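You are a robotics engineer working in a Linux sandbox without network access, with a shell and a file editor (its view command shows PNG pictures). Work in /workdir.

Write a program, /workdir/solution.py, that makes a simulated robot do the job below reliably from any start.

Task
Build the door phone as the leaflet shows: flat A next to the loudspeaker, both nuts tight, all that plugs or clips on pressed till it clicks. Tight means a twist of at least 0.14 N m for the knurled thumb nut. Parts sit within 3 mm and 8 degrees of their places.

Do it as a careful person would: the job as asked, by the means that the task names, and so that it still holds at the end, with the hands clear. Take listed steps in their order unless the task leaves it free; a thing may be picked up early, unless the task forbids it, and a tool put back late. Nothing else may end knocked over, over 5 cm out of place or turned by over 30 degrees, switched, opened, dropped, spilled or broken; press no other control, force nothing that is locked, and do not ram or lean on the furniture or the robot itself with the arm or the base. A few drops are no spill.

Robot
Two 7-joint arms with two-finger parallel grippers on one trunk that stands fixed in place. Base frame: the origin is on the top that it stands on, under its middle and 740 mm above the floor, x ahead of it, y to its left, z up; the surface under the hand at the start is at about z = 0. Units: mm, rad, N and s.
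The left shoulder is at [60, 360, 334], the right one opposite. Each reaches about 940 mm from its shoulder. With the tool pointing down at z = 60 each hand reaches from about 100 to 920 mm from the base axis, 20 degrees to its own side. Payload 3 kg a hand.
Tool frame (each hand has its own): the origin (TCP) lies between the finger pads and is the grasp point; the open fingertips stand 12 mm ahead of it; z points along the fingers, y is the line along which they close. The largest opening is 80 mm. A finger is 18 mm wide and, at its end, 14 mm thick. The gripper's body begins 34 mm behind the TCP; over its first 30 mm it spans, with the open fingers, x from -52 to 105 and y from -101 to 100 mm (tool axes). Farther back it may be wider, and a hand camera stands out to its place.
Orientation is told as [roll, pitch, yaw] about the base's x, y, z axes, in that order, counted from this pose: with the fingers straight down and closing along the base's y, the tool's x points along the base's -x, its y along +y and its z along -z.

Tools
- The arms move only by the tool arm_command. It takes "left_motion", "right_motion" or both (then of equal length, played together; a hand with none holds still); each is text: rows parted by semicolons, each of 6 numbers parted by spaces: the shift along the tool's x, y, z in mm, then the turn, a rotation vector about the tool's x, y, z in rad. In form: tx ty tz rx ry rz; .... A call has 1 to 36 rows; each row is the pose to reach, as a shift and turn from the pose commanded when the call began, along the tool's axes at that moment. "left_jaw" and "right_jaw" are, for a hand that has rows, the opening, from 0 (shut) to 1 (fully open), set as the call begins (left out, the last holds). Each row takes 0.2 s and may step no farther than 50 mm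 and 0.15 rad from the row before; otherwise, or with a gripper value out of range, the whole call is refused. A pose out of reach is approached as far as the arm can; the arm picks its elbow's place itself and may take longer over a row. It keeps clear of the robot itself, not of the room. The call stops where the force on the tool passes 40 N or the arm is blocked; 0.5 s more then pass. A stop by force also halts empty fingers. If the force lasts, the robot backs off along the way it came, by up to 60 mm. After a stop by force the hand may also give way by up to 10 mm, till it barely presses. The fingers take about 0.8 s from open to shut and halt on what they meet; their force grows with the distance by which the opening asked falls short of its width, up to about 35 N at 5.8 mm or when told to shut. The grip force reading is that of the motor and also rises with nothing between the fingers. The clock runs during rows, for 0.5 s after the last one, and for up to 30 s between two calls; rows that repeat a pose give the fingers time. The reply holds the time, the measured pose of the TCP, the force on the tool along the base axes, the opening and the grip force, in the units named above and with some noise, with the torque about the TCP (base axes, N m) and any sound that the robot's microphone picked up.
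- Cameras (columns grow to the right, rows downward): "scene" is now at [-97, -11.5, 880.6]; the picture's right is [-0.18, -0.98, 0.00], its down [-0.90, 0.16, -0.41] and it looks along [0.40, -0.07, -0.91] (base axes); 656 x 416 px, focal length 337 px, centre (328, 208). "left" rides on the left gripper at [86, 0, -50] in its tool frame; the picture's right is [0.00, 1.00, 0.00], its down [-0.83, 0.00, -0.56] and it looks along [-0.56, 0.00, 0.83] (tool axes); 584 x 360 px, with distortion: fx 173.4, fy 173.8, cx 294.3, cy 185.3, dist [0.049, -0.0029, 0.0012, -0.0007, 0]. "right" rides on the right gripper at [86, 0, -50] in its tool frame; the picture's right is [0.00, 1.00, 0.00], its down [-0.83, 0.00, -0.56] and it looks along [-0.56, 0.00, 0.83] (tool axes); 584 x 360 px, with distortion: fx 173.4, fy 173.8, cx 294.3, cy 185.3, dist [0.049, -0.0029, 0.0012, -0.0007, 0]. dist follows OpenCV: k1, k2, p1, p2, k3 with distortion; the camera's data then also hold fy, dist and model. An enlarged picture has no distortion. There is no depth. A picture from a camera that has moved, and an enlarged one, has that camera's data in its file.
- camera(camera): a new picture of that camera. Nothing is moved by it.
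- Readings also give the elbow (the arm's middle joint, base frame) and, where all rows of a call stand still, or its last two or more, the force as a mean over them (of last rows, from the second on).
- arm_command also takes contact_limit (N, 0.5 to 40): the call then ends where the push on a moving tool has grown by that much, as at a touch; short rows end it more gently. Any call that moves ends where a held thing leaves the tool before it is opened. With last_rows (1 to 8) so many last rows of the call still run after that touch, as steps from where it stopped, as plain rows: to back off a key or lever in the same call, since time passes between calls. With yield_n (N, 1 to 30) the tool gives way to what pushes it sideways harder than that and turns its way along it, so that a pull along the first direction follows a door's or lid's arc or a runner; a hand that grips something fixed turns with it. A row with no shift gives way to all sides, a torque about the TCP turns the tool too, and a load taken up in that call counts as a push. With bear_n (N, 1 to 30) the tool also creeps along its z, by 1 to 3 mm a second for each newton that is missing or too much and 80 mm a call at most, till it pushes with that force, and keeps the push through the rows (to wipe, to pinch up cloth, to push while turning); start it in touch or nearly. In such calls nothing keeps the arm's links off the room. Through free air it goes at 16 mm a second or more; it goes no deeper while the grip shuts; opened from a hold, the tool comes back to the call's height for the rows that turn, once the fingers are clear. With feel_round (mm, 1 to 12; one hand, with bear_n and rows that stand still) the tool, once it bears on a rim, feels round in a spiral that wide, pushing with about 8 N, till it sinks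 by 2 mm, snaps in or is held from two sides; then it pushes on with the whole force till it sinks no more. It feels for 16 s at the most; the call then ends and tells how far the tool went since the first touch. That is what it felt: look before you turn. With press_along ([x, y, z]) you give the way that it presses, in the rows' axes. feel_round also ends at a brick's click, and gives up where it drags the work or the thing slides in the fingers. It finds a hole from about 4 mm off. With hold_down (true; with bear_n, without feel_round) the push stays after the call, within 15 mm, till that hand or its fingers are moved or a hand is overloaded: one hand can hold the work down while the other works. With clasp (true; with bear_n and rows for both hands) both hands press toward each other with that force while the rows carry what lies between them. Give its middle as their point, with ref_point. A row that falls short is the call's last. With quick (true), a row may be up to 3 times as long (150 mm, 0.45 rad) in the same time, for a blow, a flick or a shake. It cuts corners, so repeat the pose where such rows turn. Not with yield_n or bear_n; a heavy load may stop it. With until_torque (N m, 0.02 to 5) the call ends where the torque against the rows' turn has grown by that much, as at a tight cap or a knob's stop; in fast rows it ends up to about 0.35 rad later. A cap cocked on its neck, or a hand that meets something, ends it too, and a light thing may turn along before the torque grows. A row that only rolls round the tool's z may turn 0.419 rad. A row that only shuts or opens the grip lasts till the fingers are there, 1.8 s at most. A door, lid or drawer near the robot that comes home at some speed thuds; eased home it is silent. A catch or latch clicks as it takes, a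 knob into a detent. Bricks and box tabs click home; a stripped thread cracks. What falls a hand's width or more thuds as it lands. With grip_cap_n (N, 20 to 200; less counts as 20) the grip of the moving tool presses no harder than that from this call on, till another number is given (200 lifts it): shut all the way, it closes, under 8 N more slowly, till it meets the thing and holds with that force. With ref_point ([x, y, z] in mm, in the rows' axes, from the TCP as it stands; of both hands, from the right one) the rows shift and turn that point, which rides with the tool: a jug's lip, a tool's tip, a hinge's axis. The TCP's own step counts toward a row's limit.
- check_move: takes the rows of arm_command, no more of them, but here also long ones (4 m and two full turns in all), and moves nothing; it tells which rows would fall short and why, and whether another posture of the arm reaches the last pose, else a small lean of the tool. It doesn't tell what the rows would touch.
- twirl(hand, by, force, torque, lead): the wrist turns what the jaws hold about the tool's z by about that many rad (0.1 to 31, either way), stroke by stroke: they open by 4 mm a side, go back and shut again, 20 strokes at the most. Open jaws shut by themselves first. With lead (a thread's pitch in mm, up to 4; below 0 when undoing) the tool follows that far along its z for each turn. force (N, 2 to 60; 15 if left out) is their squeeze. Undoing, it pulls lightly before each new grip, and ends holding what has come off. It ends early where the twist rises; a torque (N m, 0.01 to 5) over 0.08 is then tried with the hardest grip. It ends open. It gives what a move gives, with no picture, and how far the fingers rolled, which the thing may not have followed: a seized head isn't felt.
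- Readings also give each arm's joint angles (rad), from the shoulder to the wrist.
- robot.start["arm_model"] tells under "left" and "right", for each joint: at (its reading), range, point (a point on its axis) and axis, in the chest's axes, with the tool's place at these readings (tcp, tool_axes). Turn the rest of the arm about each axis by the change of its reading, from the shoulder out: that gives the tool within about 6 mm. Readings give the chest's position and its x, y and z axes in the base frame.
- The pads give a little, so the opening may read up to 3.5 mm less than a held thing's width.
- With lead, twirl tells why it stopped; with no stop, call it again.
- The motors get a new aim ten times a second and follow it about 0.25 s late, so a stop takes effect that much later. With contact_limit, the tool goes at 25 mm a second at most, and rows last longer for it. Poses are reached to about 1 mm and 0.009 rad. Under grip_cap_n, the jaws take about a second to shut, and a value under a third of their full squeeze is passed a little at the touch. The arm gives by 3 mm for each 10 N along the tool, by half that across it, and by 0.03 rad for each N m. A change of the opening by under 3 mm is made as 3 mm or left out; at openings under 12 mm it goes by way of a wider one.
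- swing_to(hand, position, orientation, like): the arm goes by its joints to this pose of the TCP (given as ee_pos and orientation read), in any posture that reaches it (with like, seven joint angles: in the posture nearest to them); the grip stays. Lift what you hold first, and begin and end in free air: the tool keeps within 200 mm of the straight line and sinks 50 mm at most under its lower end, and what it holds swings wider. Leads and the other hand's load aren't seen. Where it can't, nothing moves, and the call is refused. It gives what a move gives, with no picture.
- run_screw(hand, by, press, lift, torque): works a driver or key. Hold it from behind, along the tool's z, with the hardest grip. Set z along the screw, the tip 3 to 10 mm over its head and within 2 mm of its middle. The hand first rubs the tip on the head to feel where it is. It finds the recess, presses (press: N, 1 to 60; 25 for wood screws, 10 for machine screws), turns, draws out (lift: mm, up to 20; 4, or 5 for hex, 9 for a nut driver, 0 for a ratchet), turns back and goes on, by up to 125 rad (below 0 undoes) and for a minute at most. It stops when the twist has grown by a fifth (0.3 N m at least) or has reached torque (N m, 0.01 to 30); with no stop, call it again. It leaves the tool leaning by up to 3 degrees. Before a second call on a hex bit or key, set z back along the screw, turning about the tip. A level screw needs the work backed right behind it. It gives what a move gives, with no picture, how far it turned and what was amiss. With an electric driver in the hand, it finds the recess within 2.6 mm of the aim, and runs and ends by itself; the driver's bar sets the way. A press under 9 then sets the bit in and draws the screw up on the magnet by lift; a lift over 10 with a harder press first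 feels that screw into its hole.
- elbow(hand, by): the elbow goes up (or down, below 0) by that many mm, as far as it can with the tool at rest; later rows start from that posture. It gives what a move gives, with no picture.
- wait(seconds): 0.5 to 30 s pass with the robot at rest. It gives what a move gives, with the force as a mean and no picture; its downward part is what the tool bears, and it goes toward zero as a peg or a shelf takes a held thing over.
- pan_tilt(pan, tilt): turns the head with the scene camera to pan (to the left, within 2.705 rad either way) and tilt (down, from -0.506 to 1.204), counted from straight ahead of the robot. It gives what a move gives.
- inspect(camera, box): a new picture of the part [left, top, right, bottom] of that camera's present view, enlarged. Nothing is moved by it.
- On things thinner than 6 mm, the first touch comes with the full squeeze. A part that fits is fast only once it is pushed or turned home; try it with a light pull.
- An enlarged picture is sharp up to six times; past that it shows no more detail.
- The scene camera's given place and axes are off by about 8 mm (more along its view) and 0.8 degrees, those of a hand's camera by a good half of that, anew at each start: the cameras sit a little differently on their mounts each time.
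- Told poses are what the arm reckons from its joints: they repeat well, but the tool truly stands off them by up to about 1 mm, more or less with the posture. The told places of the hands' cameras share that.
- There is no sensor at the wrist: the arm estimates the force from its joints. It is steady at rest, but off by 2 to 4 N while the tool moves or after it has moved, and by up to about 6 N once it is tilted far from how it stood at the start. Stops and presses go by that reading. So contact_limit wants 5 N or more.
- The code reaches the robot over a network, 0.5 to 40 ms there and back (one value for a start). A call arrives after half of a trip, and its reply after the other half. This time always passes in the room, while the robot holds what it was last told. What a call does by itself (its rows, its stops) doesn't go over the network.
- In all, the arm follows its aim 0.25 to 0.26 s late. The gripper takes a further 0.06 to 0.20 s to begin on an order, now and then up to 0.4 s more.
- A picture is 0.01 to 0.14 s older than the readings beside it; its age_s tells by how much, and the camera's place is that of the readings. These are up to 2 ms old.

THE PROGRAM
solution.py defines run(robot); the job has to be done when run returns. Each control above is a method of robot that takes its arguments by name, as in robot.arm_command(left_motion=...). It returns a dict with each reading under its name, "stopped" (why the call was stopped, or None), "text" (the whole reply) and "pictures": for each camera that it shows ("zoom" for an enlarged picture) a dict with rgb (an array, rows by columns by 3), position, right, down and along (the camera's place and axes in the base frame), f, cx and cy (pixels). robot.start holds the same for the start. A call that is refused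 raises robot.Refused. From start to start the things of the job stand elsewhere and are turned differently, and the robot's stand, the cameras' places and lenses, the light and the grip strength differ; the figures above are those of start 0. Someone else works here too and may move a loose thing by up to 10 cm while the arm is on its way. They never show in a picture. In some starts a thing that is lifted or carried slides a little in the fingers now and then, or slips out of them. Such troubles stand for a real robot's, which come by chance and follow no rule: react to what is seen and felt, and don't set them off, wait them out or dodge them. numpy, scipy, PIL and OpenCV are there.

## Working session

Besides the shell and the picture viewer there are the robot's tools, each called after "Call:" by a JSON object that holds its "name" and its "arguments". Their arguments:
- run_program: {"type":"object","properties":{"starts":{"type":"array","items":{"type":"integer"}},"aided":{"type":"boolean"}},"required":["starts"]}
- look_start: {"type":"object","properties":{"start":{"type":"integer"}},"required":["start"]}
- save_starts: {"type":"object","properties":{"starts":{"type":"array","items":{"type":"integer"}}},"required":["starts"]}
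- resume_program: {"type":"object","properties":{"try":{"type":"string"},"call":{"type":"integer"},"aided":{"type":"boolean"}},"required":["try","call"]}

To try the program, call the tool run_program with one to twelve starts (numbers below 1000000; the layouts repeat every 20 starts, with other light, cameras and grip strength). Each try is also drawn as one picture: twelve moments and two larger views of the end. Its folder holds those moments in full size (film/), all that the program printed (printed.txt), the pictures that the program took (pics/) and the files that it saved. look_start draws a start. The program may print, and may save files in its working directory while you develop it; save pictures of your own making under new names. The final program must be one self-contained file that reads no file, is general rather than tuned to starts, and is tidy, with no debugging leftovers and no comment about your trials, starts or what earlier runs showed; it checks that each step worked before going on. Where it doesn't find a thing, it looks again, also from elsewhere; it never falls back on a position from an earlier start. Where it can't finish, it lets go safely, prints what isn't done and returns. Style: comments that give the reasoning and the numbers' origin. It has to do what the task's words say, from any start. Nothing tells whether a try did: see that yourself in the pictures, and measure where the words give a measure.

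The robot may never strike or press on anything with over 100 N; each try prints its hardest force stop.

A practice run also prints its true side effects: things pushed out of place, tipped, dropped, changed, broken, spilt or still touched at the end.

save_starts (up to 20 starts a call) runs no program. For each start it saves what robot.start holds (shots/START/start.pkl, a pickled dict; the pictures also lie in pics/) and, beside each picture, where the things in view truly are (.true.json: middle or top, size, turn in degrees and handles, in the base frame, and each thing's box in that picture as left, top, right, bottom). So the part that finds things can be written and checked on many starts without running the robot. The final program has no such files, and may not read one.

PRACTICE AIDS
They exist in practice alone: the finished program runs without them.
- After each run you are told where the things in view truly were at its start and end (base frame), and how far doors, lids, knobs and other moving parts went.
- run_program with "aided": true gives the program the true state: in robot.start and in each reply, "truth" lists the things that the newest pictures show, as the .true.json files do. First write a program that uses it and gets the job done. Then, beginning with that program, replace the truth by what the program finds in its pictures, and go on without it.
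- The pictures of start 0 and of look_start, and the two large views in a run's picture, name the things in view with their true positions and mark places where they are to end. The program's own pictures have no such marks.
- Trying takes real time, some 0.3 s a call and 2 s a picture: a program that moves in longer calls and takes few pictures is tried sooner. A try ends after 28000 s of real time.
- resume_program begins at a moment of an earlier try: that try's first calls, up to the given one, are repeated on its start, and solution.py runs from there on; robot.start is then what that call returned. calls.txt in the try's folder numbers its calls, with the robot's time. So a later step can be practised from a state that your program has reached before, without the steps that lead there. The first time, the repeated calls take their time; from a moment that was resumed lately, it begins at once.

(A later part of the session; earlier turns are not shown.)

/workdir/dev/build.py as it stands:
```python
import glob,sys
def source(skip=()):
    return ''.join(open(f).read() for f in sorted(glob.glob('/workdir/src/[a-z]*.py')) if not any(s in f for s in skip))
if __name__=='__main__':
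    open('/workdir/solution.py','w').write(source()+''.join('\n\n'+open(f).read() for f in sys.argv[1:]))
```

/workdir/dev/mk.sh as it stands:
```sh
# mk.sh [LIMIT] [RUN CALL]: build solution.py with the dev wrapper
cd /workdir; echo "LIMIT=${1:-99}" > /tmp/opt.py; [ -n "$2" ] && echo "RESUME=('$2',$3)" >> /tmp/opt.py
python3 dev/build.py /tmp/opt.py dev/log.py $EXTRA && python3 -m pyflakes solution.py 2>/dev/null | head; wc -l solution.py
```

```bash
cd /workdir && bash dev/mk.sh 99 && wc -l src/*.py solution.py && cat src/k_handle.py
```

```text
2559 solution.py
   199 src/a_geom.py
   344 src/b_fit.py
   130 src/c_shapes.py
   172 src/d_parts.py
   248 src/e_arm.py
   234 src/f_rig.py
   129 src/g_setup.py
   166 src/h_find.py
   302 src/i_plan.py
   143 src/j_look.py
   285 src/k_handle.py
   114 src/l_job.py
  2559 solution.py
  5025 total


# ---------------------------------------------------------------------------
# Handling: taking, handing over, setting down and seating a part
# ---------------------------------------------------------------------------

LIGHT_PUSH, FIRM_PUSH = 12.0, 33.0  # N; push fits take up to 25 N, and the arm stops by itself at 40 N
NUT_SIZE, NUT_PITCH, NUT_RUN = 20.0, 1.0, 4.5  # mm; the thread takes this far above the cover
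NUT_TWIST = 0.2  # N m; the 0.14 asked for, and what the wrist's estimate may be off by


@contextlib.contextmanager
def noting_failure(scene, hand, target):
    """Keeps in mind a pose at which something went wrong, so that the next plan differs."""
    try:
        yield
    except Trouble:
        scene.failed.append((hand, target))
        raise


def close_on(rig, part, pick):
    """From the standoff, feel the way to the part and grip it."""
    hand, target = pick.hand, part.frame @ pick.spin @ pick.tool
    rig.move(hand, backed_off(target, STANDOFF - 5))
    free = rig.force(hand)
    if rig.feel(hand, target):
        rig.ease_off(hand, free, target[:3, 2], 0.6)
    if not differs(rig.tool(hand), target, 3, 0.05):
        rig.grip(hand, 0)
        # The pads give by a good millimetre.
        if abs(rig.opening(hand) + 1.2 - pick.width) < 2.5:
            found = inverse(part.frame @ pick.spin) @ rig.tool(hand)
            part.hand, part.width, part.hold = hand, pick.width, pose(found[:3, 3], pick.hold[:3, :3])
            rig.held = part
            return
        rig.grip(hand, pick.opening)
    rig.slide(hand, backed_off(rig.tool(hand), STANDOFF))
    raise Trouble(f"the {hand} hand didn't get hold of the {part.kind.name}")


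def take(rig, planner, only_to_move=False):
    """Pick a part up. It is looked at from above and again just before the grip, as it may be moved at any time."""
    scene, part, looked = rig.scene, planner.part, False
    for _ in range(5):
        pick = planner.pick(only_to_move)
        if pick is None:
            raise Cramped(f"there is no way to take the {part.kind.name} where it lies")
        hand, planned = pick.hand, part.frame
        target = planned @ pick.spin @ pick.tool
        close = looked and not differs(rig.tool(hand), backed_off(target, HOVER), 80, 0.4)
        with noting_failure(scene, hand, target):
            if close:
                rig.move(hand, backed_off(target, STANDOFF), opening=pick.opening)
            else:
                rig.travel(hand, backed_off(target, HOVER))
        if not look_at(rig, hand, part, afresh=not close):
            scene.lose(part)
            raise Trouble(f"the {part.kind.name} isn't where it was")
        looked = True
        if close and not differs(planned, part.frame, 2.5, 0.12):
            with noting_failure(scene, hand, target):
                close_on(rig, part, pick)
            scene.loose.remove(part)
            # Straight up out of a nest first.
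            rig.slide(hand, shifted(rig.tool(hand), (NEST_HEIGHT + 4) * EZ), 6)
            rig.slide(hand, backed_off(rig.tool(hand), STANDOFF))
            look_in_hand(rig)
            return
    raise Trouble(f"the {part.kind.name} looks different each time")


def let_go(rig):
    part, rig.held = rig.held, None
    part.frame = rig.tool(part.hand) @ inverse(part.hold)
    rig.scene.loose.append(part)
    rig.grip(part.hand, part.width + LET_GO)
    rig.slide(part.hand, backed_off(rig.tool(part.hand), STANDOFF), 12)


def set_down(rig, frame):
    part = rig.held
    target = frame @ part.hold
    rig.travel(part.hand, shifted(target, 35 * EZ))
    free = rig.force(part.hand)
    if rig.feel(part.hand, shifted(target, -1.5 * EZ)):
        rig.ease_off(part.hand, free, -EZ)
    let_go(rig)


def hand_over(rig, planner, giving):
    part, giver = rig.held, rig.held.hand
    rig.travel(giver, giving)
    look_in_hand(rig)
    cost, pick = planner.taking(giver, part.hold, part.width, rig.tool(giver))
    if cost == np.inf:
        return
    taker, shape = pick.hand, part.kind.shape
    rig.travel(taker, backed_off(part.frame @ pick.tool, HOVER), other=rig.joints(giver))
    look_in_hand(rig)
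    rig.move(taker, backed_off(part.frame @ pick.tool, STANDOFF), opening=pick.opening)
    # The two arms disagree by up to 2 mm, so the taker goes by its own camera.
    view = rig.view(taker, part.middle, shape.radius + 14)
    view.explain(view.screens)
    starts = [part.frame, best_placings(shape, view, [part.frame], grid_shifts(4, 0.5, view.frame[:3, :3]), 1, 0.4)[0][1]]
    fit = max((fit_edges(shape, start, [view], leeway(start, np.eye(3), [1.0] * 3, [0.03] * 3)) for start in starts),
              key=lambda fit: fit.found)
    part.frame = fit.frame if fit.found > 0.4 else part.frame
    opening = part.width + 2 * LET_GO
    try:
        close_on(rig, part, pick)
    except Trouble:
        rig.slide(taker, backed_off(rig.tool(taker), STANDOFF))
        raise
    rig.grip(giver, opening)
    rig.move(giver, backed_off(rig.tool(giver), HOVER), 15)
    look_in_hand(rig)


def line_up(rig, planner, seated):
    """Bring the held part over its seat. Returns the tool's pose with the part at home, or None if its hold is no good."""
    scene, part = rig.scene, rig.held
    hand, kind = part.hand, part.kind
    spin = inverse(scene.seat_frame(planner.seat)) @ seated

    def over(height):
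        return shifted(scene.seat_frame(planner.seat) @ spin @ part.hold, height * EZ)

    # The cover would hide the whole chassis from the camera, so it waits beside it.
    aside = 100 * scene.chassis[:3, 1] * (kind is COVER)
    high = shifted(over(kind.entry + 30), aside)
    if differs(rig.tool(hand), high, 60, 0.3):
        rig.travel(hand, high)
    else:
        rig.move(hand, high)
    look_in_hand(rig)
    if planner.seating(hand, part.hold, part.width, seated)[0] == np.inf:
        return None
    view = rig.view(hand, place(scene.chassis, [*planner.seat[:2], planner.seat[2] + 10]), 40 + kind.shape.radius / 2)
    view.screens.append((kind.shape, part.frame))
    measure_chassis(rig, view)
    rig.move(hand, over(kind.entry + 30))
    if rig.feel(hand, over(kind.entry + 8)):
        raise Trouble(f"something is in the way of the {kind.name}")
    # Part and socket in one picture: what the camera and the arm are off by cancels out.
    view = rig.view(hand, place(rig.tool(hand) @ inverse(part.hold), [0, 0, 3]), kind.shape.radius + 22)
    measure_hold(rig, view)
    if kind is not COVER:
        measure_chassis(rig, view)
    return over(0)


def insert(rig, home):
    """Lower the held part into its seat with a light push; tells whether it went in."""
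    hand, kind = rig.held.hand, rig.held.kind
    free = rig.force(hand)

    def is_in():
        # Heights in the hand are good to about 1 mm.
        return rig.tool(hand)[2, 3] - home[2, 3] < kind.catch + 1.4

    # The joints stick by up to 0.7 mm; each stage makes up for what the last one missed.
    for height in (kind.entry + 4, kind.entry + 1, -1.5):
        if rig.feel(hand, shifted(home, height * EZ)):
            break
    if not is_in():
        rig.press(hand, free, LIGHT_PUSH, home)
    if not is_in():
        rig.ease_off(hand, free, -EZ)
        rig.rows(hand, np.zeros((4, 6)), bear_n=LIGHT_PUSH, feel_round=2.5, press_along=(-rig.tool(hand)[2, :3]).tolist())
    went_in = is_in()
    if went_in and kind is not NUT:
        rig.press(hand, free, FIRM_PUSH if kind.clicks else LIGHT_PUSH, home)
    rig.ease_off(hand, free, -EZ)
    return went_in


def press_home(rig, kind, seat):
    """Press on a part with the fingertips, if it slid in the grip before it clicked."""
    scene = rig.scene
    # The hood has no lid, so the fingers stand on its side walls. Else they stand in line with the phone, clear of the plates.
    x, opening, yaw = (-7, 48, 0) if kind is HOOD else (0, 0, np.pi / 2)
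    top = scene.seat_frame(seat) @ pose([x, 0, kind.shape.corners[:, 2].max() + FINGERTIP], DOWN)
    room = Blocks(scene.blocks())
    hand, home = min(itertools.product(HANDS, (yawed(top, yaw), yawed(top, yaw - np.pi))),
                     key=lambda option: rig.posture(*option, room)[0])
    rig.travel(hand, shifted(home, 30 * EZ))
    rig.grip(hand, opening)
    free = rig.force(hand)
    rig.feel(hand, shifted(home, -EZ))
    rig.press(hand, free, FIRM_PUSH, home)
    rig.ease_off(hand, free, -EZ)
    rig.slide(hand, shifted(home, STANDOFF * EZ))
    return hand


def tighten(rig, hand, seat):
    """Run down a nut that stands on its stud, and tighten it; tells whether it came up firm after its full run."""
    # The fingertips stay 2 mm above the lens, which stands 6 mm above the cover: they hold the nut's top 7 mm.
    lowest = place(rig.scene.seat_frame(seat), [0, 0, 8 + FINGERTIP])
    rig.grip(hand, NUT_SIZE + 2 * LET_GO)
    height, rolled, firm = NUT_RUN, 0, 0
    # The twist is only an estimate, so it has to rise twice running.
    for _ in range(7):
        rig.move(hand, pose(lowest + height * EZ, rig.tool(hand)[:3, :3]), 6)
        angle = 3 if firm else 20
        # The hand follows the nut down as far as it may; a stroke's worth beyond that the arm gives.
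        lead = float(np.clip(height / (angle / (2 * np.pi)), 0.1, NUT_PITCH))
        reply = rig.call("twirl", hand=hand, by=angle, force=30, torque=NUT_TWIST, lead=lead)
        rolled, firm = rolled + reply["fingers rolled"], (firm + 1) * ("the twist" in reply["text"])
        height = max(height - lead * reply["fingers rolled"] / (2 * np.pi), 0)
        if firm == 2 or rig.opening(hand) < NUT_SIZE - 4:
            break
    # Last, a turn with the hardest grip: the pads slip on the knurl at about 0.22 N m, which spares the thread.
    rig.move(hand, pose(lowest, rig.tool(hand)[:3, :3]), 6, opening=NUT_SIZE + 2 * LET_GO)
    rig.grip(hand, 0)
    rig.rows(hand, [[0, 0, 0, 0, 0, angle] for angle in (0.1, 0.2, 0.3, 0.4, 0.5, 0.5)])
    rig.grip(hand, NUT_SIZE + 2 * LET_GO)
    rig.slide(hand, backed_off(rig.tool(hand), STANDOFF), 12)
    return firm == 2 and rolled > 2 * np.pi * NUT_RUN / NUT_PITCH


def unscrew(rig, hand, part, seat):
    """Take a nut off its stud again. It is never just pulled, as that would lift the whole phone."""
    rig.feel(hand, pose(place(rig.scene.seat_frame(seat), [0, 0, 10 + FINGERTIP]), rig.tool(hand)[:3, :3]))
    for _ in range(4):
        rig.call("twirl", hand=hand, by=-20, force=35, lead=-NUT_PITCH)
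        # It ends open, unless it holds what has come off.
        if rig.opening(hand) < NUT_SIZE + 2:
            break
    if abs(rig.opening(hand) - NUT_SIZE) < 3:
        rig.scene.loose.remove(part)
        rig.held, part.hand, part.hold = part, hand, pose([0, 0, 7 + FINGERTIP], DOWN)
    else:
        rig.scene.lose(part)
    rig.slide(hand, backed_off(rig.tool(hand), STANDOFF), 6)
    if rig.held:
        look_in_hand(rig)


def sits_right(rig, hand, part, seat):
    """Look whether the part that the hand has just left is in its seat; its frame is brought up to date."""
    scene, kind, before = rig.scene, part.kind, rig.scene.seated
    view = rig.view(hand, place(scene.seat_frame(seat), kind.shape.middle), min(kind.shape.radius + 28, 110))
    scene.seated += ((kind, seat),)
    with contextlib.suppress(Trouble):
        measure_chassis(rig, view)
    scene.seated = before
    home = spun_toward(kind, scene.seat_frame(seat), view.eye - part.middle)
    seen = fitted_in_phone(scene, kind, home, view)
    part.frame, part.score = seen.frame, seen.score
    return seen.score > 0.3 and not differs(home, seen.frame, 2.2, 0.09)


def seat_part(rig, planner, seated):
    """Put the held part in its seat, make it fast and check it. It stays in the hand if it has to be taken otherwise."""
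    scene, part, seat = rig.scene, rig.held, planner.seat
    hand, kind = part.hand, part.kind
    home = line_up(rig, planner, seated)
    if home is None:
        return
    clicks = rig.clicks
    if not insert(rig, home):
        rig.slide(hand, shifted(home, (kind.entry + 20) * EZ), 12)
        look_in_hand(rig)
        raise Trouble(f"the {kind.name} didn't go in")
    if kind is NUT:
        rig.held, part.frame = None, scene.seat_frame(seat)
        scene.loose.append(part)
        fast = tighten(rig, hand, seat)
    else:
        let_go(rig)
        for _ in range(2):
            if kind.clicks and rig.clicks <= clicks:
                hand = press_home(rig, kind, seat)
        fast = rig.clicks > clicks
    # What has clicked or come up firm can only be in its place, whatever a picture seems to show.
    if not sits_right(rig, hand, part, seat) and not fast:
        if kind is NUT:
            unscrew(rig, hand, part, seat)
        raise Trouble(f"the {kind.name} doesn't sit right")
    if kind.clicks and not fast:
        raise Trouble(f"the {kind.name} didn't click")
    scene.loose.remove(part)
    scene.seated += ((kind, seat),)
```

```bash
cd /workdir && cat src/l_job.py && cat src/f_rig.py
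```

```text
# ---------------------------------------------------------------------------
# The job
# ---------------------------------------------------------------------------

ATTEMPTS = 6  # for each step


def missing_kinds(rig):
    """One entry for each part whose whereabouts aren't known."""
    kinds = [kind for kind, _ in STEPS[len(rig.scene.seated):]]
    for part in rig.scene.loose + [rig.held] * bool(rig.held):
        kinds.remove(part.kind)
    return kinds


def survey(rig, views, anywhere=False):
    scene = rig.scene
    scene.loose += search(scene, views, missing_kinds(rig), place(scene.chassis, [0, 23, 0]), (200, 540), scene.loose,
                          anywhere)


def get_ready(rig):
    """Find the bench, calibrate both hands' cameras and find the parts."""
    for hand in HANDS:
        rig.park(hand)
    find_bench(rig)
    sightings, views = [], []
    for hand in HANDS:
        calibrate(rig, hand, sightings)
        views.append(survey_view(rig, hand))
        measure_leaflet(rig, hand)
    survey(rig, views)


def hunt(rig, kind):
    """Look for a part: where it was lost, then all over the bench, each time from somewhere else."""
    scene = rig.scene
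    if scene.lost_at is not None:
        spot, scene.lost_at = scene.ground(scene.lost_at), None
        view = watch(rig, spot, 300, 140)
        scene.loose += search(scene, [view], missing_kinds(rig), spot, (130, 130), scene.loose)
    for offset, anywhere in (((0, 0), False), ((-70, 60), True), ((60, -60), True)):
        if any(part.kind is kind for part in scene.loose):
            return
        survey(rig, [survey_view(rig, hand, offset) for hand in HANDS], anywhere)
    if not any(part.kind is kind for part in scene.loose):
        raise Trouble(f"the {kind.name} can't be found")


def carry_on(rig, planner, only_to_move=False):
    """Do the next thing with the held part: seat it, else hand it over, else put it where it is easier to take."""
    part = rig.held
    hold = part.hand, part.hold, part.width
    if not only_to_move:
        cost, seated = planner.seating(*hold)
        if cost < np.inf:
            return seat_part(rig, planner, seated)
        cost, giving = planner.handing(*hold)
        if cost < np.inf:
            return hand_over(rig, planner, giving)
    cost, frame = planner.setting_down(*hold)
    if cost == np.inf:
        raise Trouble(f"there is no place to put the {part.kind.name}")
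    set_down(rig, frame)


def build_in(rig, kind, seat):
    """One step of the leaflet, tried again from whatever state a mishap has left."""
    scene, troubles, moves = rig.scene, 0, 0
    for _ in range(4 * ATTEMPTS):
        try:
            if rig.held:
                # A hold that leads nowhere is given up, and the part is taken anew.
                moves += 1
                carry_on(rig, Planner(rig, rig.held, seat), only_to_move=moves > 4)
            elif any(part.kind is kind for part in scene.loose):
                # The part that was handled last is the last in the list.
                moves, part = 0, [part for part in scene.loose if part.kind is kind][-1]
                take(rig, Planner(rig, part, seat))
            else:
                hunt(rig, kind)
        except Trouble as trouble:
            print(f"{kind.name}: {trouble}")
            troubles += 1
        if (kind, seat) in scene.seated:
            return
        if troubles == ATTEMPTS:
            break
    raise Trouble(f"gave up on the {kind.name}")


def clear_hands(rig):
    if rig.held:
        carry_on(rig, Planner(rig, rig.held, rig.held.kind.seats[0]), only_to_move=True)
    for hand in sorted(HANDS, key=lambda hand: rig.tool(hand)[2, 3]):
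        rig.park(hand)


def run(robot):
    rig = Rig(robot, Scene())
    try:
        get_ready(rig)
        for kind, seat in STEPS:
            build_in(rig, kind, seat)
    except Trouble as trouble:
        print(f"Stopped: {trouble}.")
    try:
        clear_hands(rig)
    except Trouble as trouble:
        print(f"The hands aren't clear: {trouble}.")
    left = [kind.name for kind, _ in STEPS[len(rig.scene.seated):]]
    print("Not built in: " + ", ".join(left) + "." if left else "The door phone is built.")


# ---------------------------------------------------------------------------
# Moving the robot and taking its pictures
# ---------------------------------------------------------------------------

SWING_HEIGHT = 150.0  # a swing may sink by 50 mm, and the tallest part is 61 mm high
HOVER, STANDOFF = 95.0, 45.0  # from where a hand takes its first and its last look before it grips
STIFFNESS = 3.3  # N for each mm that the arm gives along the tool
FAST, SLOW = 45.0, 3.0  # mm a row; a touch at the slow pace stays far under 100 N
TOUCH = 7.0  # N; the force reading wanders by up to 4 N while the arm moves
PARKED = {hand: pose([360, 400 * side, 600], DOWN) for hand, side in HANDS.items()}


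class Trouble(Exception):
    """A step didn't go as planned."""


class Refused(Trouble):
    """The robot turned a call down, and nothing moved."""


class Cramped(Trouble):
    """The fingers have no room beside a part."""


def told_frame(picture):
    axes = np.c_[picture["right"], picture["down"], picture["along"]]
    return pose(picture["position"], Rotation.from_matrix(axes).as_matrix())


def backed_off(tool, distance):
    return shifted(tool, -distance * tool[:3, 2])


def raised(tool, height):
    """The tool drawn back along its fingers to at least that height."""
    return backed_off(tool, max(height - tool[2, 3], 0) / max(-tool[2, 2], 0.6))


class Rig:
    """The robot, with what it last read and what its hands hold."""

    def __init__(self, robot, scene):
        self.robot, self.scene, self.reading = robot, scene, robot.start
        self.held = None
        self.clicks = 0
        self.lenses = {name: robot.start["pictures"][name] for name in ("scene", *HANDS)}
        self.told_mounts = {hand: inverse(self.tool(hand)) @ told_frame(self.lenses[hand]) for hand in HANDS}
        self.corrections = {hand: np.eye(4) for hand in HANDS}  # of the cameras' mounts, in the tool's frame

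    def call(self, name, **arguments):
        try:
            reply = getattr(self.robot, name)(**arguments)
        except self.robot.Refused as refusal:
            raise Refused(f"the robot refused: {refusal}") from None
        if "left_ee_pos" in reply:
            self.reading = reply
        # A catch snaps as it takes and pops as it lets go.
        heard = "".join(line for line in reply["text"].splitlines() if line.startswith("heard"))
        self.clicks += heard.count("snap") - heard.count("pop")
        return reply

    def tool(self, hand):
        axes = Rotation.from_euler("xyz", self.reading[hand + "_orientation"]).as_matrix() @ DOWN
        return pose(self.reading[hand + "_ee_pos"], axes)

    def joints(self, hand):
        return np.array(self.reading[hand + "_joint angles"])

    def opening(self, hand):
        return self.reading[hand + "_gripper_width"]

    def force(self, hand):
        return np.array(self.reading[hand + "_wrist_force"])

    def check_hold(self):
        part = self.held
        if part and self.opening(part.hand) < part.width - min(3, part.width / 2):
            self.held, part.frame = None, self.tool(part.hand) @ inverse(part.hold)
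            self.scene.lose(part)
            raise Trouble(f"the {part.kind.name} slipped out of the fingers")

    def rows(self, hand, steps, opening=None, **options):
        if opening is not None:
            options[hand + "_jaw"] = float(np.clip(opening / FULL_OPENING, 0, 1))
        options[hand + "_motion"] = ";".join(" ".join(f"{x:.4f}" for x in step) for step in steps)
        reply = self.call("arm_command", **options)
        self.check_hold()
        return reply

    def grip(self, hand, opening):
        """Set the jaws and wait for them."""
        self.rows(hand, np.zeros((3, 6)), opening)

    def slide(self, hand, target, pace=FAST, **options):
        """Go straight toward a pose; tells whether a force stopped the hand on its way."""
        for _ in range(4):
            way = step_between(self.tool(hand), target)
            count = int(max(np.linalg.norm(way[:3]) / pace, np.linalg.norm(way[3:]) / 0.14)) + 1
            reply = self.rows(hand, [way * (k + 1) / count for k in range(min(count, 36))], **options)
            if reply["stopped"] or count <= 36:
                break
        return bool(reply["stopped"])

    def move(self, hand, target, pace=FAST, **options):
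        """Go straight to a pose through free air."""
        for allowed in (0.8, 4):
            if self.slide(hand, target, pace, **options):
                break
            if not differs(self.tool(hand), target, allowed, allowed / 80):
                return
        raise Trouble(f"the {hand} hand didn't get to {target[:3, 3].round()}")

    def feel(self, hand, target, limit=TOUCH):
        """Go slowly toward a pose; tells whether the hand touched something."""
        return self.slide(hand, target, SLOW, contact_limit=limit)

    def creep(self, hand, shift):
        step = np.r_[shift @ self.tool(hand)[:3, :3], 0, 0, 0]
        return self.rows(hand, [step / 2, step, step, step])

    def press(self, hand, free, force, home):
        """Push down in steps till that force is reached or something clicks; free is the force read before the touch."""
        clicks = self.clicks
        for _ in range(8):
            missing = force - (self.force(hand) - free)[2]
            # Once the hand is well below where it should end, the part is sliding between the pads.
            if missing < 2 or self.clicks > clicks or self.tool(hand)[2, 3] < home[2, 3] - 2:
                return
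            if self.creep(hand, -EZ * min(missing / (STIFFNESS + 0.5), 2.5))["stopped"]:
                return

    def ease_off(self, hand, free, direction, clearance=0.0):
        """Take back a push: after a touch the arm's aim lies deeper than the hand, by as much as the arm gives."""
        push = -(self.force(hand) - free) @ direction
        if push > 3 or clearance:
            self.creep(hand, -direction * (max(push, 0) / STIFFNESS + clearance))

    def posture(self, hand, tool, room, near=None, other=None):
        """(cost, joints) for a pose, with the other arm parked unless its joints are given."""
        other_arm = parked_balls(OTHER[hand]) if other is None else obstacle(OTHER[hand], other)
        return best_posture(hand, tool, room, other_arm, near)

    def load_balls(self, hand):
        """The fingers and what they hold, in the tool's frame."""
        balls = beads([0, -55, 0], [0, 55, 0], 5, 14)
        if self.held and self.held.hand == hand:
            balls = np.vstack([balls, as_balls(place(inverse(self.held.hold), self.held.kind.shape.points[::20]))])
        return balls

    def swing(self, hand, joints):
        """Go to a posture by the joints; tells whether the controller agreed to it."""
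        tool = arm_balls(hand, joints)[3][0]
        angles = Rotation.from_matrix(tool[:3, :3] @ DOWN).as_euler("xyz")
        try:
            reply = self.call("swing_to", hand=hand, position=tool[:3, 3].tolist(), orientation=angles.tolist(),
                              like=joints.tolist())
        except Refused:
            return False
        self.check_hold()
        if reply["stopped"]:
            raise Trouble(f"the {hand} arm was stopped in a swing")
        return True

    def go_by_joints(self, hand, joints):
        """Swings keep a wider margin from the robot than rows do, so rows take over where a swing is refused."""
        start = self.joints(hand)
        for hop in np.linspace(start, joints, int(np.abs(joints - start).max() / 0.6) + 2)[1:]:
            if self.swing(hand, joints):
                return
            if not self.swing(hand, hop):
                self.move(hand, arm_balls(hand, hop)[3][0])

    def travel(self, hand, target, other=None):
        """Up, over by a swing of the joints, and down to a pose in free air."""
        if other is None:
            self.park(OTHER[hand])
        self.swing_over(hand, target, other)

    def swing_over(self, hand, target, other):
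        # Parts that weren't seen yet may stand anywhere on the table.
        room, above = Blocks(self.scene.blocks() + [block((4000, 4000), 0, 40)]), raised(target, SWING_HEIGHT)
        if self.tool(hand)[2, 3] < SWING_HEIGHT - 5:
            self.slide(hand, raised(self.tool(hand), SWING_HEIGHT))
        load, other_arm = self.load_balls(hand), obstacle(OTHER[hand], self.joints(OTHER[hand]))
        ends = [self.posture(hand, above, room, near, other)[1] for near in (None, self.joints(hand))]

        def is_clear(start, end):
            balls, tools, own = body_gaps(hand, np.linspace(start, end, 14))
            balls = np.concatenate([balls, placed_balls(tools, load)], 1)
            gaps = np.min([room.gap(balls), own + 25, ball_gap(balls, other_arm) + 10], 0)
            return gaps.min() > min(30, gaps[0] - 3, gaps[-1] - 3)

        routes = (route_between(hand, self.joints(hand), end, is_clear, depth)
                  for depth in range(3) for end in ends if end is not None)
        route = next(filter(None, routes), None)
        if route is None:
            raise Trouble(f"the {hand} arm finds no way to {target[:3, 3].round()}")
        for joints in route:
            self.go_by_joints(hand, joints)
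        if differs(self.tool(hand), target, 8, 0.04):
            self.move(hand, target)

    def park(self, hand):
        if np.linalg.norm(self.tool(hand)[:3, 3] - PARKED[hand][:3, 3]) > 10:
            self.swing_over(hand, PARKED[hand], self.joints(OTHER[hand]))

    def camera_mount(self, hand):
        return self.corrections[hand] @ self.told_mounts[hand]

    def view(self, camera, point, half):
        """An enlarged picture that reaches so many mm above and below that point."""
        lens = self.lenses[camera]
        whole = View(lens, self.tool(camera) @ self.camera_mount(camera) if camera in HANDS else told_frame(lens))
        # Enlarging past six times shows no more.
        zoom = np.clip(whole.size[1] / (2 * half * whole.scale(point)), 1, 6)
        size = whole.size / zoom
        corner = np.clip(whole.project(point) - size / 2, 0, whole.size - size)
        box = np.round(np.r_[corner, corner + size]).astype(int).tolist()
        picture = self.call("inspect", camera=camera, box=box)["pictures"]["zoom"]
        if camera not in HANDS:
            return View(picture, told_frame(picture))
        tool = self.tool(camera)
        view = View(picture, tool @ self.corrections[camera] @ inverse(tool) @ told_frame(picture))
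        view.screens = [(finger_shape(self.opening(hand)), self.tool(hand)) for hand in HANDS
                        if np.linalg.norm(self.tool(hand)[:3, 3] - tool[:3, 3]) < 150]
        return view


@functools.lru_cache(maxsize=None)
def parked_balls(hand):
    joints = best_posture(hand, PARKED[hand], Blocks([TABLE]), TRUNK[:1])[1]
    return obstacle(hand, joints)
```

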